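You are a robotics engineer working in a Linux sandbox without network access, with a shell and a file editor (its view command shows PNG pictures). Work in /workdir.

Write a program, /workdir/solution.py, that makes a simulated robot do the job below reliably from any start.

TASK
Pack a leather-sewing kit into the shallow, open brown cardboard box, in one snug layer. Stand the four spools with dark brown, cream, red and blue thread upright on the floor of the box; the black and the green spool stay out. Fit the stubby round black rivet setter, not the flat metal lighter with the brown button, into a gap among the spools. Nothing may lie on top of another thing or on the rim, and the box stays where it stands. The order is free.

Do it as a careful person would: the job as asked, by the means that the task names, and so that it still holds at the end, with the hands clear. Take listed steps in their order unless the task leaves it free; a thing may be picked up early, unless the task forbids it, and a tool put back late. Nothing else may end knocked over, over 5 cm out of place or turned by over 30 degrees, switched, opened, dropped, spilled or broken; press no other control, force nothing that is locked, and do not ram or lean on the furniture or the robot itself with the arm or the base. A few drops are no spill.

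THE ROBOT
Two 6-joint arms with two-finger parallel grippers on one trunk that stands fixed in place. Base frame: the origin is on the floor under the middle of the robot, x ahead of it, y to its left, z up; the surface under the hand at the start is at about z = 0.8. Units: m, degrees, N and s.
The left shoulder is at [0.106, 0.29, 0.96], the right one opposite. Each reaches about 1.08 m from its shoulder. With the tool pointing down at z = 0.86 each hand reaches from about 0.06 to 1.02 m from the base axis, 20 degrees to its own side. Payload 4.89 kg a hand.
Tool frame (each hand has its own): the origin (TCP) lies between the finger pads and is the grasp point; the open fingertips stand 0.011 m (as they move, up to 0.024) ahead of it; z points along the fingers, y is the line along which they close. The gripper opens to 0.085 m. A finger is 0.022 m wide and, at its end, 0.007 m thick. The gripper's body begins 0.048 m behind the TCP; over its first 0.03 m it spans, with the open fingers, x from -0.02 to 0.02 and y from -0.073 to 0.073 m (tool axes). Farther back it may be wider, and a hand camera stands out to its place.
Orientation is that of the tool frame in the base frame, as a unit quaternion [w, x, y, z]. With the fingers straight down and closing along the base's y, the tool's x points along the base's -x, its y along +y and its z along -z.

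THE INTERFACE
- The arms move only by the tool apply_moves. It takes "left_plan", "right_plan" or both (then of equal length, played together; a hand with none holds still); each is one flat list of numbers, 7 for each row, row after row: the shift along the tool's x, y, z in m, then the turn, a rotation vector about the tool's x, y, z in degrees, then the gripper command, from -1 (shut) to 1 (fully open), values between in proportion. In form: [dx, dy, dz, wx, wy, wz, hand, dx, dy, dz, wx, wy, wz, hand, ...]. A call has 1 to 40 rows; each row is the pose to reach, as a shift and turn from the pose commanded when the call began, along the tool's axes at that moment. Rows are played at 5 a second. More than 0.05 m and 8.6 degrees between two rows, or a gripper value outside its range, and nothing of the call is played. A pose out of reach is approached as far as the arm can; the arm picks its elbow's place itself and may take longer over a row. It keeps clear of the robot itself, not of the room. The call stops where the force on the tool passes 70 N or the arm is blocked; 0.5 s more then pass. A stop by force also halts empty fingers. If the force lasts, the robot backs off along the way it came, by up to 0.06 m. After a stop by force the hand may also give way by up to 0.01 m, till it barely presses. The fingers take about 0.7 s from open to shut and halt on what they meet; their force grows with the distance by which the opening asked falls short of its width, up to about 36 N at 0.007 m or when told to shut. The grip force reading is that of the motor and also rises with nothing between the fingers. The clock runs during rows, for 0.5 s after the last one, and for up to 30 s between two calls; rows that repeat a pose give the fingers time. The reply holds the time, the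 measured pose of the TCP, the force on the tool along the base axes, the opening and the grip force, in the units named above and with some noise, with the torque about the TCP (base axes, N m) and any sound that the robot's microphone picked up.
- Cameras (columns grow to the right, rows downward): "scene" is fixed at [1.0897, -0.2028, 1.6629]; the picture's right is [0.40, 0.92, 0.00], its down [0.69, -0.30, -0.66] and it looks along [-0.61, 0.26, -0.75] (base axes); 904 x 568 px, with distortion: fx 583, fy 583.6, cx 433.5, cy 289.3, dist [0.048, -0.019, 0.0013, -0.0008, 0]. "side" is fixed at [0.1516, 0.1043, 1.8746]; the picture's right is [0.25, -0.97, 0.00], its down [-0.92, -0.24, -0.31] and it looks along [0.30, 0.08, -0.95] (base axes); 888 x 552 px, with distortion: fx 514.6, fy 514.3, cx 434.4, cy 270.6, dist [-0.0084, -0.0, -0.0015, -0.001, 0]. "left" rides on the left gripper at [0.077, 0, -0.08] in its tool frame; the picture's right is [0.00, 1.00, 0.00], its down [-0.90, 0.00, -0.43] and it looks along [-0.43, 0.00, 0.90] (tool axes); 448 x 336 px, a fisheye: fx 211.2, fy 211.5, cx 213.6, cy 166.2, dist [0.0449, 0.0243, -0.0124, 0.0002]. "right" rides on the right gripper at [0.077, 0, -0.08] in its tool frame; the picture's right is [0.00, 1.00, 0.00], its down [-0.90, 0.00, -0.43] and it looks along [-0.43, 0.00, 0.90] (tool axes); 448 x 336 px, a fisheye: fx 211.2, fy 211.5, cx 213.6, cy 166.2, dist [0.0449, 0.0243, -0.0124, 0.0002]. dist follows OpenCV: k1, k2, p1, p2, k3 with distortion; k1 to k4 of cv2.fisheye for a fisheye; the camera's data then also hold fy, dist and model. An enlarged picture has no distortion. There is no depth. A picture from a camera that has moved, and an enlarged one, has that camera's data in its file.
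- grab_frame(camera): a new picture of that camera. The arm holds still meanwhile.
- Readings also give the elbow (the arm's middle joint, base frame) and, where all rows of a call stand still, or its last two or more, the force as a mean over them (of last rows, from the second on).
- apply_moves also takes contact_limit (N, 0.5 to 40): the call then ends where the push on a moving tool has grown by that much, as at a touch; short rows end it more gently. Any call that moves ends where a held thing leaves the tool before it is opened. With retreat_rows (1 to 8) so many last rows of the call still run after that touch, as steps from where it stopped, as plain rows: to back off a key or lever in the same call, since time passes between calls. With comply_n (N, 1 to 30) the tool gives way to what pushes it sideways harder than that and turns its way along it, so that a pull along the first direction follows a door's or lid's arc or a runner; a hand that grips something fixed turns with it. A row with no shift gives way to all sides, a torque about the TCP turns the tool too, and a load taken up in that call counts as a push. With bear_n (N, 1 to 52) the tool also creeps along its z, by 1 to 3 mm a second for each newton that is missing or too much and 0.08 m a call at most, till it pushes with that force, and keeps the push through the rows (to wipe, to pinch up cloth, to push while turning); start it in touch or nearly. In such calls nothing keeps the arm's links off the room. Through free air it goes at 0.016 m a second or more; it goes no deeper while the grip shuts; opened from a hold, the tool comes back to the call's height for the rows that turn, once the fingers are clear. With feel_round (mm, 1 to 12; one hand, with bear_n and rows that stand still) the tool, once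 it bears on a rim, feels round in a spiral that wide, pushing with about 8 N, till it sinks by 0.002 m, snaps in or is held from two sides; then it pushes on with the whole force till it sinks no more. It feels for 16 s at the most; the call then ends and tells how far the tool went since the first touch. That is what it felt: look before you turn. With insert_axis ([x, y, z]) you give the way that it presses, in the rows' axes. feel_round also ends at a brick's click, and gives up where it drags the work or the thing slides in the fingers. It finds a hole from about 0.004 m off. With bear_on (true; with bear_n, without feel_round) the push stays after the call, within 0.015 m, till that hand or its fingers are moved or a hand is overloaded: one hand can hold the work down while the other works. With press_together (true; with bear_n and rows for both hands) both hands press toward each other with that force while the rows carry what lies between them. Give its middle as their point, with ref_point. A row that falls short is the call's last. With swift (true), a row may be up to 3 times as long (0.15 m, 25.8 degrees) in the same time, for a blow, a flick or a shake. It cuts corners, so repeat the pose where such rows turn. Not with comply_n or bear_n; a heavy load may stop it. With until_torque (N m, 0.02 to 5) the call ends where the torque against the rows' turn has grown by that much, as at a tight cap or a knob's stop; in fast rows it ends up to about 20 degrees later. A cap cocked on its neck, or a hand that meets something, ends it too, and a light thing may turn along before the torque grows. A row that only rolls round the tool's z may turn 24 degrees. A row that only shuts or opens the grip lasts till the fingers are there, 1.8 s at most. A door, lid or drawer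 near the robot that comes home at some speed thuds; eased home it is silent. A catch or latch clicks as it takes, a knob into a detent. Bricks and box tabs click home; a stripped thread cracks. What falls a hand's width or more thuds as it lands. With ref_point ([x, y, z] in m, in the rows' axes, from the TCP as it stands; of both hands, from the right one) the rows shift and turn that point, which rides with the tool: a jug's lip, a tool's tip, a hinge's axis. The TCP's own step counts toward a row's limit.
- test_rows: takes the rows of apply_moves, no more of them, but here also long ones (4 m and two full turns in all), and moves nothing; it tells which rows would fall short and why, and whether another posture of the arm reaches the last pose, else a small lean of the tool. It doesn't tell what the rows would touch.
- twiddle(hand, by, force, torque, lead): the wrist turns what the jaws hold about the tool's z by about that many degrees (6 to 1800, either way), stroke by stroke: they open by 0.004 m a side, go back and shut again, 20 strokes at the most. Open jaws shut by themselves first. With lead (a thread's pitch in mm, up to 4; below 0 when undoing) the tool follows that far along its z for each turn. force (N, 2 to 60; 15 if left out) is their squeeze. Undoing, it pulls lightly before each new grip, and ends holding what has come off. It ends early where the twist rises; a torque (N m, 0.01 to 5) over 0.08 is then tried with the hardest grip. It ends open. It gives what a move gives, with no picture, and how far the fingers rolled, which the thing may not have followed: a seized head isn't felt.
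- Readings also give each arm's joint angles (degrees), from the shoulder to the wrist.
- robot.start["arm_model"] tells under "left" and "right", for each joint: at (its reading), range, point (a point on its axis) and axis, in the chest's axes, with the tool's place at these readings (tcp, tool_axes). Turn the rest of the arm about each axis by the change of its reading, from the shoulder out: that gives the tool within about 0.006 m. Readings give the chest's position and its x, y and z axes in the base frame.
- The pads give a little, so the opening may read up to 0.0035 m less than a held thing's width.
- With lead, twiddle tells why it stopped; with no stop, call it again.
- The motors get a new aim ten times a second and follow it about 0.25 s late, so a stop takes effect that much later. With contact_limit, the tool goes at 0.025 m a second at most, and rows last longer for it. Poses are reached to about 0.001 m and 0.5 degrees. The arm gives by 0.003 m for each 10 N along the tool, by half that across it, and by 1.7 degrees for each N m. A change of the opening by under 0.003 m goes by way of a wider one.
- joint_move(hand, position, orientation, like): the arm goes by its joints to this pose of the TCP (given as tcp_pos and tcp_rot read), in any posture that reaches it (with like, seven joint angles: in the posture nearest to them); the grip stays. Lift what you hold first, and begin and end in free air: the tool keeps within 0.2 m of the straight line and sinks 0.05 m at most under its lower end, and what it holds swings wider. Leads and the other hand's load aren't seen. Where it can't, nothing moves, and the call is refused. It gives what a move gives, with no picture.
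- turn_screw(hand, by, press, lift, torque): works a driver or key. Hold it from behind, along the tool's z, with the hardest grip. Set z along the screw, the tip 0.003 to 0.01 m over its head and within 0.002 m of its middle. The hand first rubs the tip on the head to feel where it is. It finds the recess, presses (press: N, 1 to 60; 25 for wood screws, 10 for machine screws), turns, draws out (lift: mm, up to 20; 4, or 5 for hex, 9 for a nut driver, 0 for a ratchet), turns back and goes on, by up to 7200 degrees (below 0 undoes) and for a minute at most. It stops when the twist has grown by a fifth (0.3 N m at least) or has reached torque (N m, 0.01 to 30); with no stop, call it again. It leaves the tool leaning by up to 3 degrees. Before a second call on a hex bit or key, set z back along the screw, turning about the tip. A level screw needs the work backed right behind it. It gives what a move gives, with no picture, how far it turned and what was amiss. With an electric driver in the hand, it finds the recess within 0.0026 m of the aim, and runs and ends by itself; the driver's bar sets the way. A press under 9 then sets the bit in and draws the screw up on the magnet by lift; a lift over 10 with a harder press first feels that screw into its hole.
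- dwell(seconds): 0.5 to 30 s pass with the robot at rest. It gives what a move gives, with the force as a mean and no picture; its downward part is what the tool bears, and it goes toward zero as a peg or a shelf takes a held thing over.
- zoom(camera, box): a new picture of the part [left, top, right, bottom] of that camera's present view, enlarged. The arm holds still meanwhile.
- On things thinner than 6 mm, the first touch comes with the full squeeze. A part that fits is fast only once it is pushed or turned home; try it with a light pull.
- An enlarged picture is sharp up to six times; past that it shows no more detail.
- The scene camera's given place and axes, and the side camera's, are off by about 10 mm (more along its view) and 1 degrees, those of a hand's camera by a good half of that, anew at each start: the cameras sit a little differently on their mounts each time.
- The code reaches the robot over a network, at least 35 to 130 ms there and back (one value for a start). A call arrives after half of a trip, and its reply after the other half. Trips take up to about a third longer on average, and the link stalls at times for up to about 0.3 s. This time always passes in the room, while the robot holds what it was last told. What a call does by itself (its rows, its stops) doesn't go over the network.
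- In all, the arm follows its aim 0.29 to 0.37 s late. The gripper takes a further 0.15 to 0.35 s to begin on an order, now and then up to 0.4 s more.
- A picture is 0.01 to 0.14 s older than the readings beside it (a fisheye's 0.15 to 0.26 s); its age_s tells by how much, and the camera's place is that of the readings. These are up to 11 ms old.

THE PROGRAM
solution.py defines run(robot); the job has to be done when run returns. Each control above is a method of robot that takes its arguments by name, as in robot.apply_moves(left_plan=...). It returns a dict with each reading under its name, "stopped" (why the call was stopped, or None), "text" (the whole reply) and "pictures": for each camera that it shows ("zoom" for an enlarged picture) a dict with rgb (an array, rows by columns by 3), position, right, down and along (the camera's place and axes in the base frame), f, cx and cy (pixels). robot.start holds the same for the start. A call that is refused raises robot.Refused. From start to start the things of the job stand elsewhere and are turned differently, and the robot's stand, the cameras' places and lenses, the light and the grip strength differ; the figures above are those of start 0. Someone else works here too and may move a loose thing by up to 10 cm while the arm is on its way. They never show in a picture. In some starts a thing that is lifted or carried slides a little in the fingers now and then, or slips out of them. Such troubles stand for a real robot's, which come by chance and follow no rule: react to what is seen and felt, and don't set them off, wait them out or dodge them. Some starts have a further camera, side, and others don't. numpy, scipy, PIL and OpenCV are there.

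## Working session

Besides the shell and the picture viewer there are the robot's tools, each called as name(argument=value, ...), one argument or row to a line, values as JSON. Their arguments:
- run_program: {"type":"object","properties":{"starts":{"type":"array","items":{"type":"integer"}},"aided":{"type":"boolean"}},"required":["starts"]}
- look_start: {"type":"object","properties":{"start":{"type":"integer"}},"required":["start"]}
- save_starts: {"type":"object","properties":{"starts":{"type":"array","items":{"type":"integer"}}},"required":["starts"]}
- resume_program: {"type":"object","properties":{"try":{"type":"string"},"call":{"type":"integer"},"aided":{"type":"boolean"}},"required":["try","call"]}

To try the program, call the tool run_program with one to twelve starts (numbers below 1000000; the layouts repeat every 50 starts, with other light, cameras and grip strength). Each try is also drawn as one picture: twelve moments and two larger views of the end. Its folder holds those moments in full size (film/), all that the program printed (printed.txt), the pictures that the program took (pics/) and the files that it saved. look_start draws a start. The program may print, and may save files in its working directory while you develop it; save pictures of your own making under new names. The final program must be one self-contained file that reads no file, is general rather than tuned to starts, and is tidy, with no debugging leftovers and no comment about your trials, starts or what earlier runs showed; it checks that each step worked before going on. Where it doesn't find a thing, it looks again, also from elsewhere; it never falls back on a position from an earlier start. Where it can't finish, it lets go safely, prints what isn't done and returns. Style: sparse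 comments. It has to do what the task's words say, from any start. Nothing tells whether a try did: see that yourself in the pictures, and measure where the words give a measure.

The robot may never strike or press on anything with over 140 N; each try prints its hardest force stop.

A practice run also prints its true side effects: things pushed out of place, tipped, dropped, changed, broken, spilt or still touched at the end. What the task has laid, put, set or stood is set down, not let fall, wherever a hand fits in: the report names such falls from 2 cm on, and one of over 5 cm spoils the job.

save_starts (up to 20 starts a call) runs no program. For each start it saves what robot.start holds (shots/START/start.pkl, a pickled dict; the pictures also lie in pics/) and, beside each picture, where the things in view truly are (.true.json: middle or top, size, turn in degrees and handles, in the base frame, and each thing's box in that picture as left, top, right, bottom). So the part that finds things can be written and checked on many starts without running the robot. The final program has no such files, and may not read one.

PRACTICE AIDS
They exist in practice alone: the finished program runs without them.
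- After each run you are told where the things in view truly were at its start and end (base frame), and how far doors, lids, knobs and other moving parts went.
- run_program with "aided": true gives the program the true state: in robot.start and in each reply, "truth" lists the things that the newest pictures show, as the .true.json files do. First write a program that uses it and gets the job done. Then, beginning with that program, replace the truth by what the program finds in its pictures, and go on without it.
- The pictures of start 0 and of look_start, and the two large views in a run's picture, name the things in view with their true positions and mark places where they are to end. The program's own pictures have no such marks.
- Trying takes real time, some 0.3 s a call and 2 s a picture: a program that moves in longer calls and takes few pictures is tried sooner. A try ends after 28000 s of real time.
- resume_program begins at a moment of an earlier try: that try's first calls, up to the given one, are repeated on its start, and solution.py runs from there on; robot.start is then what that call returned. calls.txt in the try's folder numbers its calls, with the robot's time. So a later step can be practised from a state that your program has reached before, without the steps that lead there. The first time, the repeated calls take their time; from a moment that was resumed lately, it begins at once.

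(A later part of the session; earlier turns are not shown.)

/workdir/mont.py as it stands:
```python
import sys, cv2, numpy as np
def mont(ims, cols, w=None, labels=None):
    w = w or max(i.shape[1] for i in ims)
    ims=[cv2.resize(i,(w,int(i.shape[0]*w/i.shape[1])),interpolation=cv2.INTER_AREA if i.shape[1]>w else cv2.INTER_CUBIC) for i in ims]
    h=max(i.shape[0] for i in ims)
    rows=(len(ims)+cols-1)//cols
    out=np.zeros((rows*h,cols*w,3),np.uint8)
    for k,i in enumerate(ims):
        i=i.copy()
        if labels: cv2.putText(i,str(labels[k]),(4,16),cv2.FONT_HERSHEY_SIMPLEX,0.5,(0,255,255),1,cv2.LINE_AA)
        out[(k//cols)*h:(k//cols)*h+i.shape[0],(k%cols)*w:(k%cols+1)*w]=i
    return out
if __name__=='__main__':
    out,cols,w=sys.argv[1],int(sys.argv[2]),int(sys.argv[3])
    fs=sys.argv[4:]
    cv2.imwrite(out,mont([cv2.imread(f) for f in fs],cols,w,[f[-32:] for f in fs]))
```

```bash
cd /workdir && ls && ls dev && wc -l dev/*.py && cat dev/vis.py
```

```text
dev
mont.py
pics
runs
shots
solution.py
start0
v
base.py
cam.py
ctl.py
data.py
drop.py
ex1.py
ex2.py
ex3.py
ex4.py
ex5.py
ex6.py
hook.py
t.py
t1.py
t2.py
t3.py
t4.py
t5.py
t6.py
t7.py
t8.py
t9.py
tq.py
vis.py
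   44 dev/base.py
   87 dev/cam.py
  436 dev/ctl.py
   14 dev/data.py
   41 dev/drop.py
   21 dev/ex1.py
   35 dev/ex2.py
   14 dev/ex3.py
   29 dev/ex4.py
  114 dev/ex5.py
   21 dev/ex6.py
   40 dev/hook.py
    6 dev/t.py
   18 dev/t1.py
   16 dev/t2.py
   20 dev/t3.py
   18 dev/t4.py
   23 dev/t5.py
   19 dev/t6.py
   11 dev/t7.py
   20 dev/t8.py
   18 dev/t9.py
   20 dev/tq.py
  364 dev/vis.py
 1449 total
import cv2
import numpy as np
from scipy.optimize import least_squares
from scipy.spatial.transform import Rotation

TABLE = 0.8
BOX_HALF = np.array([0.060, 0.0625])
WALL, RIM, FLOOR = 0.003, TABLE + 0.040, TABLE + 0.004
SPOOL_R, SPOOL_H, THREAD_R, HOLE_R = 0.0205, 0.047, 0.0185, 0.0062
SETTER_LEN, HEAD_LEN, HEAD_R, SHANK_R = 0.044, 0.024, 0.0095, 0.006
WANTED = ("dark brown", "cream", "red", "blue")
FINE = 0.00025

OPEN, SPOOL_GAP, SETTER_GAP = 0.085, 0.0395, 0.045
CLEAR = TABLE + 0.115
REACH, BACK = 0.9, 0.62
CORNER = BOX_HALF - WALL - SPOOL_R - 0.0018

# Hand poses for looking: x, y, z, yaw and (survey only) pitch.
SURVEY = [(0.45, 0.48, 1.12, 0, 0), (0.45, 0.15, 1.12, 0, 0), (0.46, 0.2, 0.97, -80, 0),
          (0.44, 0.25, 1.02, -150, 0), (0.5, 0.25, 0.95, 0, 15), (0.45, 0.25, 0.97, 80, 0)]
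LOOKOUTS = [(x, y * side, z, 0) for side in (1, -1) for x, y, z in
            ((0.42, 0.1, 1.06), (0.42, 0.35, 1.06), (0.42, 0.6, 1.06), (0.62, 0.45, 1.15), (0.62, 0.12, 1.15))]
BACK_LOOKOUTS = [(0.74, 0.08, 1.15, -150), (0.8, 0.02, 1.15, -100)]


# ---------------------------------------------------------------- geometry

def norm(v):
    return float(np.linalg.norm(v))


def heading(deg):
    return np.stack([np.cos(np.radians(deg)), np.sin(np.radians(deg))], -1)


def frame(deg):
    return heading(np.array([deg, deg + 90]))


def bearing(v):
    return float(np.degrees(np.arctan2(v[1], v[0])))


def wrap(deg, period=360):
    return (deg + period / 2) % period - period / 2


def at(xy, z):
    xy = np.asarray(xy, float)[..., :2]
    return np.concatenate([xy, np.broadcast_to(z, xy.shape[:-1])[..., None]], -1)


def blur(img, sigma):
    return cv2.GaussianBlur(img, (0, 0), sigma)


def peaks(score, floor, spacing):
    top = cv2.dilate(score, np.ones((spacing, spacing), np.uint8))
    cells = np.argwhere((score >= top) & (score > floor))
    return cells[np.argsort(-score[tuple(cells.T)])]


def ridge(profiles):
    """Place (in samples, interpolated) and height of the maximum of each row."""
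    k = np.clip(profiles.argmax(1), 1, profiles.shape[1] - 2)
    a, b, c = (profiles[np.arange(len(k)), k + d] for d in (-1, 0, 1))
    return k + np.clip(0.5 * (a - c) / np.minimum(a - 2 * b + c, -1e-9), -1, 1), b


# ---------------------------------------------------------------- cameras

class View:
    """A hand camera's picture; mount is the camera's shift and turn from its stated pose."""

    def __init__(self, picture, mount=np.zeros(6)):
        self.rgb = np.asarray(picture["rgb"], np.float32)
        self.stated_axes = Rotation.from_matrix(
            np.c_[picture["right"], picture["down"], picture["along"]]).as_matrix()
        self.stated_pos = np.array(picture["position"], float)
        self.focal = np.array([picture["f"], picture.get("fy", picture["f"])])
        self.centre = np.array([picture["cx"], picture["cy"]]) - 0.5
        self.fisheye = picture["dist"] if picture.get("model") == "fisheye" else None
        self.remount(mount)

    def remount(self, mount):
        self.pos = self.stated_pos + self.stated_axes @ mount[:3]
        self.axes = self.stated_axes @ Rotation.from_rotvec(mount[3:]).as_matrix()

    def project(self, points):
        d = (np.asarray(points, float) - self.pos) @ self.axes
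        if self.fisheye is None:
            scale = 1 / np.maximum(d[..., 2], 1e-3)
        else:
            r = np.hypot(d[..., 0], d[..., 1]) + 1e-12
            angle = np.minimum(np.arctan2(r, d[..., 2]), 1.4)
            scale = angle * np.polyval([*self.fisheye[::-1], 1], angle ** 2) / r
        return d[..., :2] * scale[..., None] * self.focal + self.centre

    def sample(self, points, horizon=0.25):
        """Colours at a grid of points, and which of them lie in the picture ahead of the fingers."""
        uv = self.project(points).astype(np.float32)
        colours = cv2.remap(self.rgb, uv[..., 0], uv[..., 1], cv2.INTER_CUBIC, borderMode=cv2.BORDER_REPLICATE)
        seen = np.all((uv > 1) & (uv < np.array(self.rgb.shape[1::-1]) - 2), -1)
        if self.fisheye is not None:
            n = (uv - self.centre) / self.focal
            seen &= (np.hypot(n[..., 0], n[..., 1]) < 1.05) & (n[..., 1] < horizon)
        return np.maximum(colours, 0), seen

    def chart(self, middle, half, z, res, horizon=0.25):
        """The picture laid flat on the plane at height z: colours, mask and each cell's x, y."""
        steps = np.arange(-half, half + res / 2, res)
        xy = np.stack(np.meshgrid(middle[0] + steps, middle[1] + steps, indexing="ij"), -1)
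        return *self.sample(at(xy, z), horizon), xy


def grain_matches(views, reach):
    """Patches of bare wood found in two views: view numbers, both rays and a weight matrix."""
    middle, res, h = np.mean([v.pos[:2] for v in views], 0), 0.0012, 14
    maps = []
    for view in views:
        img, seen, xy = view.chart(middle, 0.3, TABLE, res, horizon=0.17)
        grey = np.log(img.mean(2) + 20)
        grain = blur(grey, 1.0) - blur(grey, 5)
        bare = seen & (blur(grey, 3) > np.median(grey[seen]) - 0.3) & (blur(np.abs(grain), 3) < 0.07)
        maps.append((grain, cv2.erode(bare.astype(np.uint8), np.ones((2 * h + 7,) * 2, np.uint8))))
    found, m = [], h + reach
    for i, (a, mask_a) in enumerate(maps):
        for j, (b, mask_b) in enumerate(maps[:i]):
            mask = np.pad((mask_a & mask_b)[m:-m, m:-m], m)
            corners = cv2.goodFeaturesToTrack(a, 80, 0.001, 11, mask=mask, blockSize=17)
            for c, r in [] if corners is None else corners[:, 0].astype(int):
                fit = cv2.matchTemplate(b[r - m:r + m + 1, c - m:c + m + 1],
                                        a[r - h:r + h + 1, c - h:c + h + 1], cv2.TM_CCOEFF_NORMED)
                y, x = np.unravel_index(fit.argmax(), fit.shape)
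                if fit[y, x] < 0.7 or min(x, y) == 0 or max(x, y) == 2 * reach:
                    continue
                n = fit[y - 1:y + 2, x - 1:x + 2].astype(float)
                cross = (n[0, 2] + n[2, 0] - n[2, 2] - n[0, 0]) / 4
                curve = np.array([[2 * n[1, 1] - n[0, 1] - n[2, 1], cross], [cross, 2 * n[1, 1] - n[1, 0] - n[1, 2]]])
                sharp, axes = np.linalg.eigh(curve)
                if sharp[0] < 0.004:
                    continue
                shift = np.linalg.solve(curve, [n[2, 1] - n[0, 1], n[1, 2] - n[1, 0]]) / 2 + [y - reach, x - reach]
                found.append((i, j, (at(xy[r, c], TABLE) - views[i].pos) @ views[i].axes,
                              (at(xy[r, c] + shift * res, TABLE) - views[j].pos) @ views[j].axes,
                              (axes * np.sqrt(np.minimum(sharp / (1.02 - n[1, 1]), 1))).T))
    return [np.array(column) for column in zip(*found)]


def calibrate(views):
    """The mount at which all views agree on the table's grain, and how many patches then agree."""
    axes, places = np.array([v.stated_axes for v in views]), np.array([v.stated_pos for v in views])

    def landing(mount, k, rays):
        start = places[k] + axes[k] @ mount[:3]
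        rays = np.einsum("nij,nj->ni", axes[k], Rotation.from_rotvec(mount[3:]).apply(rays))
        return start[:, :2] + rays[:, :2] * ((TABLE - start[:, 2]) / rays[:, 2])[:, None]

    def misfit(mount, i, j, rays_i, rays_j, weight):
        gaps = np.einsum("nij,nj->ni", weight, landing(mount, i, rays_i) - landing(mount, j, rays_j))
        return np.r_[gaps.ravel() * 1000, mount * 15]

    mount, agreeing = np.zeros(6), 0
    for reach, scales in ((22, (4, 1.2, 0.4)), (4, (0.3,))):
        matches = grain_matches(views, reach)
        if not matches:
            break
        for scale in scales:
            fit = least_squares(misfit, mount, args=matches, loss="cauchy", f_scale=scale, x_scale=0.003)
            mount = fit.x
        for view in views:
            view.remount(mount)
        agreeing = int((np.hypot(*fit.fun[:-6].reshape(-1, 2).T) < 0.7).sum())
    return mount, agreeing


def fit_outline(view, outline, feature, xy, yaw, reaches):
    """Slides an outline onto edges where feature falls outward: its pose and which points found one."""
    for reach in reaches:
        offsets = np.arange(-reach, reach + FINE / 2, FINE)
        points, normals = outline(xy, yaw, view.pos)
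        colours, seen = view.sample(points[:, None] + offsets[:, None] * normals[:, None])
        place, height = ridge(-np.gradient(cv2.GaussianBlur(feature(colours), (9, 1), 1.5), axis=1))
        gaps, usable, step = offsets[0] + place * FINE, seen.all(1) & (height > 0.015), np.zeros(3)
        terms = np.c_[normals[:, :2], np.cross(points - at(xy, 0), normals)[:, 2]]
        for scale in np.geomspace(reach, 0.0006, 8):
            w = usable / np.hypot(1, ((gaps - terms @ step) / scale) ** 2)
            step = np.linalg.lstsq(terms * w[:, None], gaps * w, rcond=1e-3)[0]
        xy, yaw = xy + step[:2], yaw + np.degrees(step[2])
    return xy, yaw, usable & (np.abs(gaps - terms @ step) < 0.0012)


def best_matches(feature, xy, inside, yaws, floor):
    """Where a shape stands out most from its surroundings in a chart, as (score, xy, yaw)."""
    res = xy[1, 0, 0] - xy[0, 0, 0]
    cells = np.moveaxis(np.mgrid[-1:1:2j * round(0.12 / res) + 1j, -1:1:2j * round(0.12 / res) + 1j], 0, -1)
    cells *= res * round(0.12 / res)
    scores = []
    for yaw in yaws:
        body, around = inside(cells @ frame(yaw).T)
        scores.append(cv2.filter2D(feature, -1, body / body.sum() - around / around.sum()))
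    best, turned = np.max(scores, 0), np.argmax(scores, 0)
    return [(float(best[r, c]), xy[r, c], yaws[turned[r, c]])
            for r, c in peaks(best, floor, 2 * round(0.015 / res) + 1)]


# ---------------------------------------------------------------- spools

def fit_top(view, xy, z):
    """Centre of a spool's upper flange near xy, or None if what lies there is no such flange."""
    rays, radii = heading(np.arange(0, 360, 10)), np.arange(0, 0.027, FINE)
    inner = (radii > 0.003) & (radii < 0.0095)
    for _ in range(3):
        colours, seen = view.sample(at(xy + rays[:, None] * radii[:, None], z))
        grey = cv2.GaussianBlur(colours.mean(2), (9, 1), 1.5)
        edge = radii[inner][0] + ridge(np.gradient(grey, axis=1)[:, inner])[0] * FINE
        terms, keep = np.c_[rays, np.ones(len(rays))], np.ones(len(rays), bool)
        for limit in (0.0012, 0.0007):
            circle = np.linalg.lstsq(terms[keep], edge[keep], rcond=None)[0]
            keep = np.abs(terms @ circle - edge) < limit
        xy = xy + circle[:2]

    def band(r0, r1):
        return np.log(colours[:, (radii >= r0) & (radii <= r1)] + 8).mean(1)

    flange, beyond = band(0.009, 0.016), band(0.0225, 0.0255)
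    round_hole = seen[:, inner].all() and keep.mean() > 0.7 and abs(circle[2] - HOLE_R) < 0.0011
    dark_hole = np.percentile((flange - band(0.002, 0.0045)).mean(1), 15) > 0.3
    plain = np.percentile(np.abs(band(0.009, 0.012) - band(0.014, 0.017)).max(1), 70) < 0.14
    paler = np.median((beyond - flange) @ [1, -1, 0]) > 0.015
    return xy if round_hole and dark_hole and plain and paler else None


def spool_tops(view, middle, half, z):
    img, seen, xy = view.chart(middle, half, z, 0.0015)
    grey = np.log(img.mean(2) + 8)
    r = np.hypot(*np.mgrid[-12:13, -12:13]) * 0.0015
    disc, ring = (m.astype(np.float32) / m.sum() for m in (r < 0.005, (r > 0.009) & (r < 0.017)))
    flange = cv2.filter2D(grey, -1, ring)
    spread = np.sqrt(np.maximum(cv2.filter2D(grey * grey, -1, ring) - flange ** 2, 0))
    score = (flange - cv2.filter2D(grey, -1, disc) - 2 * spread) * seen
    tops = []
    for r, c in peaks(score, 0.06, 13)[:25]:
        top = fit_top(view, xy[r, c], z)
        if top is not None and all(norm(top - other) > SPOOL_R for other in tops):
            tops.append(top)
    return tops


def colour_name(thread, flange):
    ratio = np.log((thread + 3) / (flange + 3))
    red, blue = ratio[0] - ratio[1], ratio[2] - ratio[1]
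    if red > 0.58:
        return "red"
    if blue - red > 0.3 and blue > 0.1:
        return "blue"
    if ratio.mean() > -0.75 and red > -0.12:
        return "cream"
    return "dark brown" if red > 0.13 else "other"


def thread_colour(view, xy):
    facing = heading(bearing(view.pos[:2] - xy) + np.linspace(-35, 35, 15))[:, None]
    thread, _ = view.sample(at(xy + THREAD_R * facing + np.zeros((8, 1)), TABLE + np.linspace(0.010, 0.028, 8)))
    flange, _ = view.sample(at(xy + 0.014 * facing, TABLE + SPOOL_H))
    return colour_name(np.median(thread, (0, 1)), np.median(flange, (0, 1)))


# ---------------------------------------------------------------- box

def brownness(img):
    return np.log((img[..., 0] + 10) / (img[..., 2] + 10))


def box_shape(uv):
    out = np.abs(uv).max(-1)
    return (out > 0.025) & (out < 0.058), (out > 0.069) & (out < 0.083)


def box_outline(xy, yaw, eye):
    points, normals = [], []
    for side in range(4):
        (out, run), half = frame(yaw + 90 * side), BOX_HALF[side % 2]
        z = RIM if (eye[:2] - xy) @ out < half else TABLE
        points.append(at(xy + half * out + np.linspace(-0.052, 0.052, 27)[:, None] * run, z))
        normals.append(np.tile(at(out, 0), (27, 1)))
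    return np.concatenate(points), np.concatenate(normals)


def box_guesses(view):
    img, seen, xy = view.chart(view.pos, 0.4, RIM - 0.015, 0.004)
    brown, light = brownness(img), img.mean(2)
    wood = np.median(brown[seen & (light >= np.median(light[seen]))])
    return best_matches(np.clip((brown - wood) / 0.45, 0, 1) * seen, xy, box_shape, np.arange(0, 90, 7.5), 0.4)


def fit_box(view, xy, yaw, reaches=(0.012, 0.005, 0.003)):
    """The box's middle, the heading of its shorter width, and the share of each side that is seen there."""
    xy, yaw, backed = fit_outline(view, box_outline, brownness, xy, yaw, reaches)
    return xy, yaw, backed.reshape(4, -1).mean(1)


# ---------------------------------------------------------------- setter

def blued(img):
    """High on the setter's blue-black steel, lower on wood, card, stone and bright metal."""
    return np.log((img[..., 2] + 6) / (img[..., 0] + 6)) - 0.25 * np.log(img[..., 0] / 25 + 1)


def setter_shape(uv):
    along, across = uv[..., 0], np.abs(uv[..., 1])
    shoulder = HEAD_LEN - SETTER_LEN / 2
    out = np.maximum(np.abs(along) - SETTER_LEN / 2,
                     np.minimum(np.maximum(across - HEAD_R, along - shoulder), across - SHANK_R))
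    return out < -0.0005, (out > 0.0005) & (out < 0.004)


def rod_outline(centre, yaw, eye, sections):
    """Outline, seen from eye, of a lying round thing made of sections (from, to, radius)."""
    axis = at(heading(yaw), 0)
    up = (eye - centre) - axis * ((eye - centre) @ axis)
    distance, up = norm(up), up / norm(up)
    side = np.cross(up, axis)
    points, normals = [], []
    for start, end, radius in sections:
        for sign in (-1, 1):
            normal = sign * side * np.sqrt(1 - (radius / distance) ** 2) + up * radius / distance
            for along in np.arange(start + 0.002, end - 0.0015, 0.0015):
                points.append(centre + along * axis + radius * normal)
                normals.append(normal)
    for sign, along, radius in ((-1, *sections[0][::2]), (1, *sections[-1][1:])):
        bulge = -up if sign * ((eye - centre) @ axis - along) > 0 else up
        for across in np.arange(0.002 - radius, radius - 0.0015, 0.001):
            points.append(centre + along * axis + across * side + np.sqrt(radius ** 2 - across ** 2) * bulge)
            normals.append(sign * axis)
    return np.array(points), np.array(normals)


def setter_guesses(view, middle, half, ground, res):
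    img, seen, xy = view.chart(middle, half, ground + HEAD_R, res)
    wood = min(np.median(brownness(img)[seen]), 0.25)
    steel = np.clip(blur(blued(img), 0.7) + wood + 0.15, 0, 0.5) * seen
    return best_matches(steel, xy, setter_shape, np.arange(0, 360, 7.5), 0.1)


def find_setter(view, middle, ground):
    """The setter's middle and the heading from its head to its shank in an enlarged view, or None."""
    half, shoulder = SETTER_LEN / 2, HEAD_LEN - SETTER_LEN / 2
    sections = [(-half, shoulder, HEAD_R), (shoulder, half, SHANK_R)]
    cells = np.stack(np.meshgrid(np.linspace(-0.019, 0.019, 20), np.linspace(-0.004, 0.004, 5)), -1)

    def outline(xy, yaw, eye):
        return rod_outline(at(xy, ground + HEAD_R), yaw, eye, sections)

    found, best = None, 0.78
    for _, guess, turned in setter_guesses(view, middle, 0.06, ground, 0.001)[:3]:
        for swing in (0, -10, 10, 180):
            xy, yaw, backed = fit_outline(view, outline, blued, guess, turned + swing, (0.003, 0.002, 0.0015))
            body = np.median(view.sample(at(xy + cells @ frame(yaw), ground + HEAD_R))[0], (0, 1))
            black = body[0] < 0.4 * np.percentile(view.rgb[..., 0], 90) and abs(brownness(body)) < 0.4
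            if black and backed.mean() > best:
                found, best = (xy, yaw), backed.mean()
    return found
```

```bash
cd /workdir && cat dev/ctl.py
```

```text
# ---------------------------------------------------------------- arms

class Setback(Exception):
    """A step that did not work out; the job goes on from a new look."""


class Missing(Exception):
    """Something that no look has shown."""


def turn(vector):
    return Rotation.from_rotvec(vector, degrees=True).as_matrix()


def pointing(yaw, roll=0, pitch=0):
    """Tool axes with the fingers down, facing yaw, camera behind; roll swings the tips left, pitch back."""
    return turn([0, 0, yaw]) @ turn([roll, 0, 0]) @ turn([0, pitch, 0]) @ np.diag([-1.0, 1.0, -1.0])


def fingertip(gap):
    """How far the fingertips stand ahead of the TCP."""
    return np.interp(gap, [0.021, 0.042, 0.051, 0.064, 0.085], [0.024, 0.0221, 0.0206, 0.0181, 0.0109])


class Hand:
    def __init__(self, robot, name):
        self.robot, self.name = robot, name
        self.base = np.array(robot.start["arm_model"][name]["point"][0][:2])
        self.side = np.sign(self.base[1])
        self.mount, self.grip = np.zeros(6), 1.0
        self.taken_from = None
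        self.read(robot.start)
        self.aim = self.rot

    def read(self, reply):
        self.pos = np.array(reply[f"{self.name}_tcp_pos"], float)
        self.rot = Rotation.from_quat(np.roll(reply[f"{self.name}_tcp_rot"], -1)).as_matrix()
        self.gap = reply[f"{self.name}_finger_gap"]

    def twist(self, xy, yaw):
        """How far the wrist is turned from the middle of its range when it faces yaw over xy."""
        return wrap(yaw - bearing(xy[:2] - self.base) - 12 * self.side)

    def easier(self, xy, yaw):
        return min((yaw, yaw + 180), key=lambda option: abs(self.twist(xy, option)))

    def play(self, rows, **options):
        plan = [float(value) for row in rows for value in (*row, self.grip)]
        reply = self.robot.apply_moves(**{f"{self.name}_plan": plan}, **options)
        self.read(reply)
        return not reply["stopped"]

    def move(self, pos, rot=None, step=0.04, **options):
        """Straight to a pose, never turning through the wrist's stop. False if something halted it."""
        self.aim = self.aim if rot is None else rot
        for _ in range(6):
            spin = sum(sign * (self.twist(p, bearing(r[:, 1]) - 90) + bearing(p[:2] - self.base))
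                       for sign, p, r in ((1, pos, self.aim), (-1, self.pos, self.rot)))
            lean = Rotation.from_matrix(self.aim @ (turn([0, 0, spin]) @ self.rot).T).as_rotvec(degrees=True)
            count = int(max(norm(pos - self.pos) / step, (abs(spin) + norm(lean)) / 8)) + 1
            rows = []
            for t in np.arange(1, min(count, 20) + 1) / count:
                swing = Rotation.from_matrix(self.rot.T @ turn(t * lean) @ turn([0, 0, t * spin]) @ self.rot)
                rows.append([*self.rot.T @ (pos - self.pos) * t, *swing.as_rotvec(degrees=True)])
            if not self.play(rows, **options):
                return False
            if count <= 20:
                break
        return True

    def settle(self, pos, rot=None, step=0.04):
        for _ in range(3):
            if not self.move(pos, rot, step):
                raise Setback("the hand was halted")
            if norm(self.pos - pos) < 0.0009:
                break
        if norm(self.pos - pos) > 0.003:
            raise Setback("a place is out of reach")

    def rise(self, z):
        if self.pos[2] < z - 0.005:
            self.move(at(self.pos, z), step=0.02)

    def fly(self, pos, rot=None, step=0.04):
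        """Over the top of the kit; the crowded back of the bench is entered and left head-on."""
        self.rise(CLEAR)
        stops = [np.array([BACK, end[1], max(self.pos[2], pos[2])]) for end in (self.pos, pos) if end[0] > BACK + 0.05]
        if len(stops) == 2 and abs(pos[1] - self.pos[1]) < 0.12:
            stops = []
        for stop in (*stops, pos):
            if not self.move(stop, rot, step):
                raise Setback("the hand was halted")

    def lower(self, pos, overshoot=0.0):
        """Gently down to pos; a touch above it counts once it is felt twice. Gives the height still left."""
        last = np.inf
        for _ in range(4):
            self.move(pos - [0, 0, overshoot], step=0.005, contact_limit=5)
            left = self.pos[2] - pos[2]
            if left < 0.001 or last - left < 0.0015:
                break
            last = left
            self.move(self.pos + [0, 0, 0.003])
        return left

    def open(self, gap):
        grip = float(np.clip(2 * gap / OPEN - 1, -1, 1))
        if grip != self.grip:
            self.grip = grip
            self.play([[0] * 6])
        self.taken_from = None

    def grasp(self, width):
        self.open(0)
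        self.taken_from = self.pos, self.aim
        if abs(self.gap - width) > 0.0045:
            self.open(max(self.gap, width) + 0.01)
            raise Setback("the grip missed")

    def holds(self):
        return self.taken_from is not None and self.gap > 0.008

    def release(self):
        self.open(self.gap + 0.01)
        self.rise(CLEAR)

    def put_back(self):
        if self.holds():
            pos, rot = self.taken_from
            self.rise(CLEAR)
            self.move(at(pos, CLEAR), rot)
            self.lower(pos, overshoot=0.004)
        self.release()

    def park(self):
        self.rise(0.97)
        self.fly(np.array([0.45, 0.48 * self.side, 1.12]), pointing(0))

    def look(self):
        return View(self.robot.grab_frame(camera=self.name)["pictures"][self.name], self.mount)

    def look_from(self, pos, rot):
        self.fly(pos, rot)
        return self.look()

    def zoom(self, view, point, radius):
        """An enlarged picture of what lies round a point of the present view."""
        size = np.array(view.rgb.shape[1::-1])
        half = int(np.clip(view.focal[0] * radius / norm(point - view.pos), 30, size.min() / 2 - 1))
        middle = np.clip(view.project(point), half, size - half).astype(int)
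        box = [*(middle - half).tolist(), *(middle + half).tolist()]
        return View(self.robot.zoom(camera=self.name, box=box)["pictures"]["zoom"], self.mount)


# ---------------------------------------------------------------- the job

def room(xy, yaw, reach, obstacles):
    """Least distance from the two fingers, standing within reach of xy, to obstacles (x, y, radius)."""
    if not len(obstacles):
        return np.inf
    obstacles = np.array(obstacles)
    beyond = np.abs((obstacles[:, :2] - xy) @ frame(yaw).T) - [0.011, reach]
    return (np.hypot(*np.maximum(beyond, 0).T) - obstacles[:, 2]).min()


class Job:
    def __init__(self, robot):
        self.robot = robot
        self.hands = [Hand(robot, "left"), Hand(robot, "right")]
        self.hand = self.hands[0]
        self.box, self.box_leads = None, []
        self.loose, self.foreign, self.packed = [], [], []
        self.setter_packed = False

    def use(self, xy):
        hand = min(self.hands, key=lambda h: norm(h.base - xy[:2]))
        if hand is not self.hand:
            self.hand.park()
            self.hand = hand
        return hand

    # ---- looking

    def survey(self):
        """Each hand calibrates its camera on the wood grain; the same views show box and spools."""
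        for hand in self.hands:
            hand.park()
        for hand in self.hands:
            self.use(hand.base)
            views = []
            for shift in (0, 0.05):
                for x, y, z, yaw, pitch in SURVEY:
                    pos = np.array([x, (y + shift) * hand.side, z])
                    views.append(hand.look_from(pos, pointing(yaw * hand.side, pitch=pitch)))
                hand.mount, agreeing = calibrate(views)
                if agreeing > 200:
                    break
            for view in views:
                self.note_spools(view)
                self.box_leads += box_guesses(view)

    def tour(self, lookouts):
        """Views of the bench from one lookout after another."""
        for x, y, z, yaw in lookouts:
            hand = self.use(np.array([x, y]))
            hand.open(OPEN)
            yield hand.look_from(np.array([x, y, z]), pointing(yaw))

    def in_box(self, xy, margin=0.0):
        return self.box is not None and (np.abs(frame(self.box[1]) @ (xy - self.box[0])) < BOX_HALF + margin).all()

    def note_spools(self, view):
        tops = [xy for xy in spool_tops(view, view.pos, 0.36, TABLE + SPOOL_H)
                if min(norm(xy - hand.base) for hand in self.hands) < REACH
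                and all(norm(xy - other) > 0.03 for other in self.foreign) and not self.in_box(xy)]
        self.loose = tops + [xy for xy in self.loose if all(norm(xy - top) > 0.035 for top in tops)]
        return tops

    def find_box(self):
        """Measures the box from above and gives that enlarged view."""
        lookouts = self.tour(sorted(LOOKOUTS, key=lambda l: l[1] * self.hand.side < 0))
        leads = self.box_leads if self.box is None else [(1, *self.box)]
        for _ in range(14):
            while not leads:
                view = None if self.hand.holds() else next(lookouts, None)
                if view is None:
                    raise (Setback if self.hand.holds() else Missing)("the box is not to be seen")
                leads = box_guesses(view)
            _, xy, yaw = max(leads, key=lambda lead: lead[0])
            hand = self.hand if norm(xy - self.hand.base) < REACH - 0.05 or self.hand.holds() else self.use(xy)
            facing = hand.easier(xy, bearing(hand.aim[:, 1]) - 90)
            view = hand.look_from(at(xy + 0.047 * heading(facing), 0.97), pointing(facing))
            close = hand.zoom(view, at(xy, RIM), 0.095)
            found, yaw, sides = max((fit_box(close, xy, yaw + k) for k in (0, 90)), key=lambda fit: fit[2].sum())
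            if sides.mean() > 0.6 and np.sort(sides)[1] > 0.5:
                self.box = found, yaw
                return view, close
            leads = [lead for lead in leads + box_guesses(view) if norm(lead[1] - xy) > 0.008]
        raise Missing("the box is not to be seen")

    def inspect(self):
        if self.hand.pos[2] > CLEAR - 0.01:
            self.hand.open(OPEN)
        view, close = self.find_box()
        self.packed = [xy for xy in spool_tops(close, self.box[0], 0.075, FLOOR + SPOOL_H) if self.in_box(xy, -0.018)]
        setter = find_setter(close, self.box[0], FLOOR)
        self.setter_packed = setter is not None and self.in_box(setter[0], -0.01)
        self.note_spools(view)
        self.loose = [xy for xy in self.loose if not self.in_box(xy)]

    def corners(self):
        return self.box[0] + (np.array([[1, 1], [1, -1], [-1, 1], [-1, -1]]) * CORNER) @ frame(self.box[1])

    def free_corners(self, spools):
        corners = list(self.corners())
        for xy in sorted(spools, key=lambda xy: min(norm(xy - c) for c in corners)):
            corners.pop(int(np.argmin([norm(xy - c) for c in corners])))
        return corners

    def obstacles(self, xy):
        walls = box_outline(*self.box, at(self.box[0], 1))[0]
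        spools = [s for s in self.loose + self.foreign + self.packed if norm(s - xy) > 0.02]
        return [(*p[:2], 0.003) for p in walls] + [(*s, SPOOL_R) for s in spools]

    # ---- spools

    def next_spool(self):
        """Brings a hand to rest over a wanted spool; gives its place and the corner it is to fill."""
        lookouts = self.tour(sorted(LOOKOUTS, key=lambda l: l[1] * self.hand.side < 0))
        for _ in range(20):
            while not self.loose:
                view = next(lookouts, None)
                if view is None:
                    raise Missing("a spool is not to be seen")
                self.note_spools(view)
            xy = min(self.loose, key=lambda s: norm(s - self.hand.pos[:2]) + (s[1] * self.hand.side < 0))
            hand = self.use(xy)
            corner = max(self.free_corners(self.packed), key=lambda c: norm(c - xy))
            wish, obstacles = hand.easier(xy, bearing(corner - self.box[0]) + 90), self.obstacles(xy)
            yaw = max((hand.easier(xy, wish + d) for d in np.arange(0, 180, 15)),
                      key=lambda y: min(room(xy, y, 0.047, obstacles), 0.015) - abs(wrap(y - wish)) * 1e-5)
            hand.open(0.065)
            view = hand.look_from(at(xy, 0.92), pointing(yaw))
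            self.loose = [s for s in self.loose if norm(s - xy) > 0.02]
            seen = [top for top in self.note_spools(view) if norm(top - xy) < 0.02]
            if not seen:
                self.note_spools(hand.look_from(at(xy, 1.06), pointing(yaw)))
                continue
            close = hand.zoom(view, at(seen[0], TABLE + 0.035), 0.04)
            top = fit_top(close, seen[0], TABLE + SPOOL_H)
            if top is None or norm(top - seen[0]) > 0.0015 or norm(top - xy) > 0.006:
                continue
            self.loose = [s for s in self.loose if norm(s - top) > 0.02]
            if thread_colour(close, top) in WANTED:
                return top, corner
            self.foreign.append(top)
        raise Setback("no spool held still")

    def carry(self, pos, rot):
        """Takes what is held to a pose over the box and checks that the box is still there."""
        hand = self.hand
        try:
            hand.fly(pos, rot, step=0.03)
            hand.settle(pos, rot)
        finally:
            if not hand.holds():
                raise Setback("it slipped out of the fingers")
        xy, yaw, sides = fit_box(hand.zoom(hand.look(), at(self.box[0], RIM), 0.08), *self.box, (0.004, 0.003))
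        if min(sides[::2].max(), sides[1::2].max()) < 0.25 or norm(xy - self.box[0]) > 0.005:
            raise Setback("the box is not where it was")

    def fetch_spool(self):
        xy, corner = self.next_spool()
        hand, grip_z = self.hand, SPOOL_H - 0.028 + fingertip(2 * SPOOL_R)
        hand.settle(at(xy, 0.885), step=0.02)
        if hand.lower(at(xy, TABLE + grip_z)) > 0.004:
            raise Setback("something is in the fingers' way")
        hand.grasp(SPOOL_GAP)
        hand.rise(CLEAR)
        diagonal = bearing(corner - self.box[0])
        place = self.box[0] + 0.02 * heading(diagonal)
        self.carry(at(place, CLEAR), pointing(hand.easier(place, diagonal + 90)))
        if hand.lower(at(place, FLOOR + grip_z), overshoot=0.004) > 0.028:
            raise Setback("the spool did not reach the floor of the box")
        hand.release()

    def stray_spool(self, tolerance):
        """A packed spool that is not yet in its corner, with that corner."""
        for k, xy in enumerate(self.packed):
            corner = min(self.free_corners(self.packed[:k] + self.packed[k + 1:]), key=lambda c: norm(c - xy))
            if (np.abs(frame(self.box[1]) @ (xy - self.box[0])) < CORNER - tolerance).any():
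                return xy, corner
        return None

    def snug(self, xy, corner):
        """Moves a spool into a corner by its top flange, with the fingers above the rim."""
        hand, z = self.hand, RIM + 0.0025 + fingertip(2 * SPOOL_R)
        others = [(*s, SPOOL_R) for s in self.packed if norm(s - xy) > 0.02]
        wish = hand.easier(xy, bearing(corner - self.box[0]) + 90)
        yaw = max((hand.easier(xy, wish + d) for d in np.arange(0, 180, 15)),
                  key=lambda y: min(room(xy, y, 0.037, others), room(corner, y, 0.037, others), 0.008)
                  - abs(wrap(y - wish)) * 1e-5)
        hand.open(0.054)
        hand.settle(at(xy, 0.89), pointing(yaw))
        if hand.lower(at(xy, z)) > 0.003:
            raise Setback("something is in the fingers' way")
        hand.grasp(SPOOL_GAP)
        hand.taken_from = None
        hand.move(at(xy, z + 0.003))
        hand.settle(at(corner, z + 0.003), step=0.005)
        hand.lower(at(corner, z), overshoot=0.003)
        hand.release()

    # ---- setter

    def spot_setter(self):
        for view in self.tour(BACK_LOOKOUTS + LOOKOUTS):
            leads = [xy for _, xy, _ in setter_guesses(view, view.pos, 0.3, TABLE, 0.002)
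                     if min(norm(xy - hand.base) for hand in self.hands) < REACH + 0.08]
            for xy in leads[:4]:
                found = find_setter(self.hand.zoom(view, at(xy, TABLE + HEAD_R), 0.06), xy, TABLE)
                if found:
                    return found
        raise Missing("the rivet setter is not to be seen")

    def fetch_setter(self):
        xy, axis = self.spot_setter()
        for _ in range(4):
            hand = self.use(xy)
            yaw = hand.easier(xy, axis - 90)
            sign = 1 if abs(wrap(yaw - axis + 90)) < 90 else -1
            hand.open(0.056)
            view = hand.look_from(at(xy + 0.07 * heading(yaw), 0.9), pointing(yaw, roll=14 * sign))
            found = find_setter(hand.zoom(view, at(xy, TABLE + HEAD_R), 0.05), xy, TABLE)
            if found is None:
                raise Setback("the rivet setter is not where it was")
            steady, (xy, axis) = norm(found[0] - xy) < 0.005 and abs(wrap(found[1] - axis)) < 10, found
            if steady:
                break
        else:
            raise Setback("the rivet setter did not hold still")

        # Pinched by its ends, the finger at the shank staying above whatever lies beside it.
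        rot = pointing(axis - 90 * sign, roll=8 * sign)
        far_tip = at(xy + SETTER_GAP / 2 * heading(axis), TABLE + 0.0125)
        grip = far_tip - rot @ [0, sign * SETTER_GAP / 2, fingertip(SETTER_GAP)]
        hand.settle(grip + [0, 0, 0.045], rot)
        if hand.lower(grip) > 0.0015:
            raise Setback("something is in the fingers' way")
        hand.grasp(SETTER_GAP)
        hand.move(at(hand.pos, CLEAR), step=0.01)

        place = np.mean(self.packed, 0)
        self.carry(at(place, CLEAR), pointing(hand.easier(place, self.box[1] + 90)))
        if hand.lower(at(place, grip[2] + FLOOR - TABLE), overshoot=0.008) > 0.008:
            raise Setback("the rivet setter did not reach the floor of the box")
        hand.release()

    # ---- the whole

    def pack(self):
        self.survey()
        snugs = 0
        for _ in range(40):
            try:
                self.inspect()
                stray = None if self.setter_packed else self.stray_spool(0.003 + 0.001 * max(snugs - 1, 0))
                snugs = snugs + 1 if stray else 0
                if stray:
                    self.snug(*stray)
                elif len(self.packed) < len(WANTED):
                    self.fetch_spool()
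                elif not self.setter_packed:
                    self.fetch_setter()
                else:
                    return
            except Setback as setback:
                print(f"Trying again: {setback}.")
                self.hand.put_back()

    def report(self):
        undone = [f"{len(WANTED) - len(self.packed)} of the spools"] if len(self.packed) < len(WANTED) else []
        undone += [] if self.setter_packed else ["the rivet setter"]
        print(f"Not packed: {' and '.join(undone)}." if undone else "The kit is packed.")


def run(robot):
    job = Job(robot)
    for stage in (job.pack, lambda: job.hand.put_back(), lambda: job.hand.park()):
        try:
            stage()
        except (Missing, Setback, robot.Refused) as reason:
            print(f"Giving up: {reason}.")
    job.report()
```

```bash
cd /workdir && cat dev/hook.py dev/drop.py dev/data.py dev/tq.py; ls runs 2>/dev/null | head -80
```

```text
# ==== dev hook
import sys, pickle, traceback, time
_run = run
class _Spy:
    def __init__(s, r):
        s.r = r; s.start = r.start; s.Refused = r.Refused; s.log = []; s.n = 0; s.f = open('log.txt', 'w'); s.last = {}; s.t = 0
    def say(s, *a): print(*a, file=s.f, flush=True)
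    def __getattr__(s, name):
        def call(**kw):
            r = getattr(s.r, name)(**kw); s.n += 1
            st = []; f = sys._getframe(1); job = hand = None
            while f and f.f_code.co_name != 'run':
                st.append(f.f_code.co_name); me = f.f_locals.get('self')
                if isinstance(me, Hand): hand = me
                if isinstance(me, Job): job = me
                f = f.f_back
            tag = '<'.join(x for x in st if x not in ('play', 'move', 'pack', '<lambda>'))
            s.t = r.get('t', s.t)
            if r.get('pictures'):
                s.log.append(dict(n=s.n, tag=tag, hand=hand.name, pic=list(r['pictures'].values())[0], mount=hand.mount.copy(), truth=r.get('truth', [])))
                s.say(s.n, s.t, name, tag)
            elif hand is not None and hand.name + '_tcp_pos' in r:
                h = hand.name; p = np.array(r[h + '_tcp_pos']); held = ''
                for t in r.get('truth', []):
                    if t['name'] in ('thread spool', 'rivet setter') and 'centre' in t and norm(t['centre'] - p) < 0.06:
                        R = Rotation.from_quat(np.roll(r[h + '_tcp_rot'], -1)).as_matrix()
                        held += ' %s%s tilt%s' % (t['name'][:6], np.round(R.T @ (t['centre'] - p) * 1000).astype(int).tolist(), t['tilt'])
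                snd = [l for l in r['text'].split('\n') if 'sound' in l or 'hear' in l]
                s.say(s.n, s.t, h[0], tag, np.round(p, 4).tolist(), 'gap', r[h + '_finger_gap'], 'F', list(map(float, r[h + '_ft_force'])), held, (r['stopped'] or '')[:90], *snd)
            return r
        return call
def run(robot):
    spy = _Spy(robot); t0 = time.time()
    import builtins
    globals()['print'] = lambda *a, **k: builtins.print(*a, **k) if k.get('file') else (builtins.print(spy.n, *a), builtins.print('>>>', *a, file=spy.f))
    try: _run(spy)
    except Exception: builtins.print(traceback.format_exc()[-1200:])
    finally: pickle.dump(spy.log, open('ex.pkl', 'wb')); builtins.print('t', spy.t, 'real %.0f' % (time.time() - t0))


def _drop_run(robot):
    rng = np.random.default_rng(int(abs(robot.start['left_tcp_pos'][0]) * 1e6) % 100000)
    job = Job(robot); job.survey()
    npack = int(rng.integers(0, 4))
    def dropping(pos, rot):
        h = job.hand; d = pos - h.pos; L = norm(d)
        back = rng.uniform(0.025, 0.11)
        if L > back + 0.1: h.fly(pos - d / L * (back + 0.1), rot)
        else: h.fly(pos - d / L * (back + 0.1), rot)
        step = h.rot.T @ (d / L) * 0.025; g = 2 * (h.gap + 0.006) / OPEN - 1
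        plan = []
        for k in range(1, 8): plan += [*map(float, step * k), 0, 0, 0, -1 if k < 2 else g]
        h.read(robot.apply_moves(**{h.name + '_plan': plan})); h.grip = g; h.taken_from = None
        raise Setback('dropped %.3f' % back)
    k = 0
    for _ in range(12):
        try:
            job.inspect()
            if k <= npack and job.carry is not dropping:
                s = job.stray_spool(0.004)
                if s: job.snug(*s); continue
            if k == 4: break
            if k == npack: job.carry = dropping
            k += 1
            if len(job.packed) == 4 or not job.loose: break
            job.fetch_spool()
        except Setback as e:
            job.hand.put_back(); h = job.hand; h.open(OPEN)
            xy = job.box[0]; f = h.easier(xy, rng.uniform(0, 360))
            v = h.look_from(at(xy + 0.047 * heading(f), 1.06), pointing(f))
            for t in robot.log[-1]['truth']:
                if t['name'] == 'thread spool' and t['centre'][0] < 0.9 and (t['tilt'] > 2 or t['centre'][2] > 0.83):
                    c = np.array(t['centre']); print('   ', e, 'uv', np.round(frame(job.box[1]) @ (c[:2] - xy) * 1000), c[2], t['tilt'])
                    f = h.easier(c, rng.uniform(0, 360))
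                    h.zoom(h.look_from(at(c[:2] + 0.06 * heading(f), 0.97), pointing(f)), c, 0.06)
        except Missing as e:
            print(e); break
    print('npack', npack)
_run = _drop_run
import pickle,glob,os,sys,time
sys.path.insert(0,'/workdir/dev'); sys.path.insert(0,'/workdir')
from vis import *
from mont import mont
np.set_printoptions(suppress=True,linewidth=200)
def load(d):
    o=pickle.load(open(d+'/ex.pkl','rb')); M={}
    for e in o: M[e['hand']]=e['mount']
    for e in o: e['v']=View(e['pic'],M[e['hand']]); e['zoom']=e['v'].fisheye is None; e['run']=d.split('/')[-1]
    return o
def runs(pat): return sorted(glob.glob('/workdir/runs/'+pat))
def things(T,name): return [t for t in T if t['name']==name and 'centre' in t]
def bgr(img): return np.clip(img,0,255).astype(np.uint8)[...,::-1].copy()
def show(es,cols=4,w=400,out='/workdir/v/a.png'): cv2.imwrite(out,mont([bgr(e['v'].rgb) for e in es],cols,w,['%s %d'%(e['run'][4:],e['n']) for e in es]))
from data import *
import vis,inspect
src=inspect.getsource(vis.fit_top)
src=src[:src.index('    round_hole')]+'''    return xy,[seen[:, inner].all(),keep.mean(),circle[2]*1000,np.percentile((flange - band(0.002, 0.0045)).mean(1), 15),np.percentile(np.abs(band(0.009, 0.012) - band(0.014, 0.017)).max(1), 70),np.median((beyond - flange) @ [1, -1, 0])]
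'''
exec(src.replace('def fit_top','def q_top'))
rows={}
for d in sum((runs(p) for p in sys.argv[1:]),[]):
    for e in load(d):
        v=e['v']
        for t in things(e['truth'],'thread spool'):
            c=np.array(t['centre'])
            if t['tilt']>3 or c[2]>0.83 or c[0]>0.9: continue
            z=c[2]+0.0235; uv=v.project(at(c,z))
            if not v.sample(at(c[:2]+0.02*heading(np.arange(0,360,30))[None],z))[1].all(): continue
            if norm(c[:2]-v.pos[:2])>1.1*(v.pos[2]-z) or 'carry' in e['tag']: continue
            xy,q=q_top(v,c[:2],z)
            k=('zoom' if e['zoom'] else 'wide')+(' box' if c[2]>0.825 else '')
            rows.setdefault(k,[]).append(q+[norm(xy-c[:2])*1000])
for k,a in rows.items(): print(k,len(a)); print(np.round(np.percentile(np.array(a,float),[0,2,10,50,90,98,100],axis=0),3))
002_start0
003_start5
004_start8
005_start19
005_start2
006_start0
007_start9
008_start1
008_start2
008_start3
008_start4
008_start6
008_start7
009_start1
009_start2
010_start10
010_start11
010_start12
010_start13
010_start14
010_start15
010_start16
010_start17
010_start18
010_start5
010_start8
010_start9
011_start50
011_start51
011_start53
011_start54
011_start56
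011_start57
011_start58
011_start59
011_start60
011_start61
```

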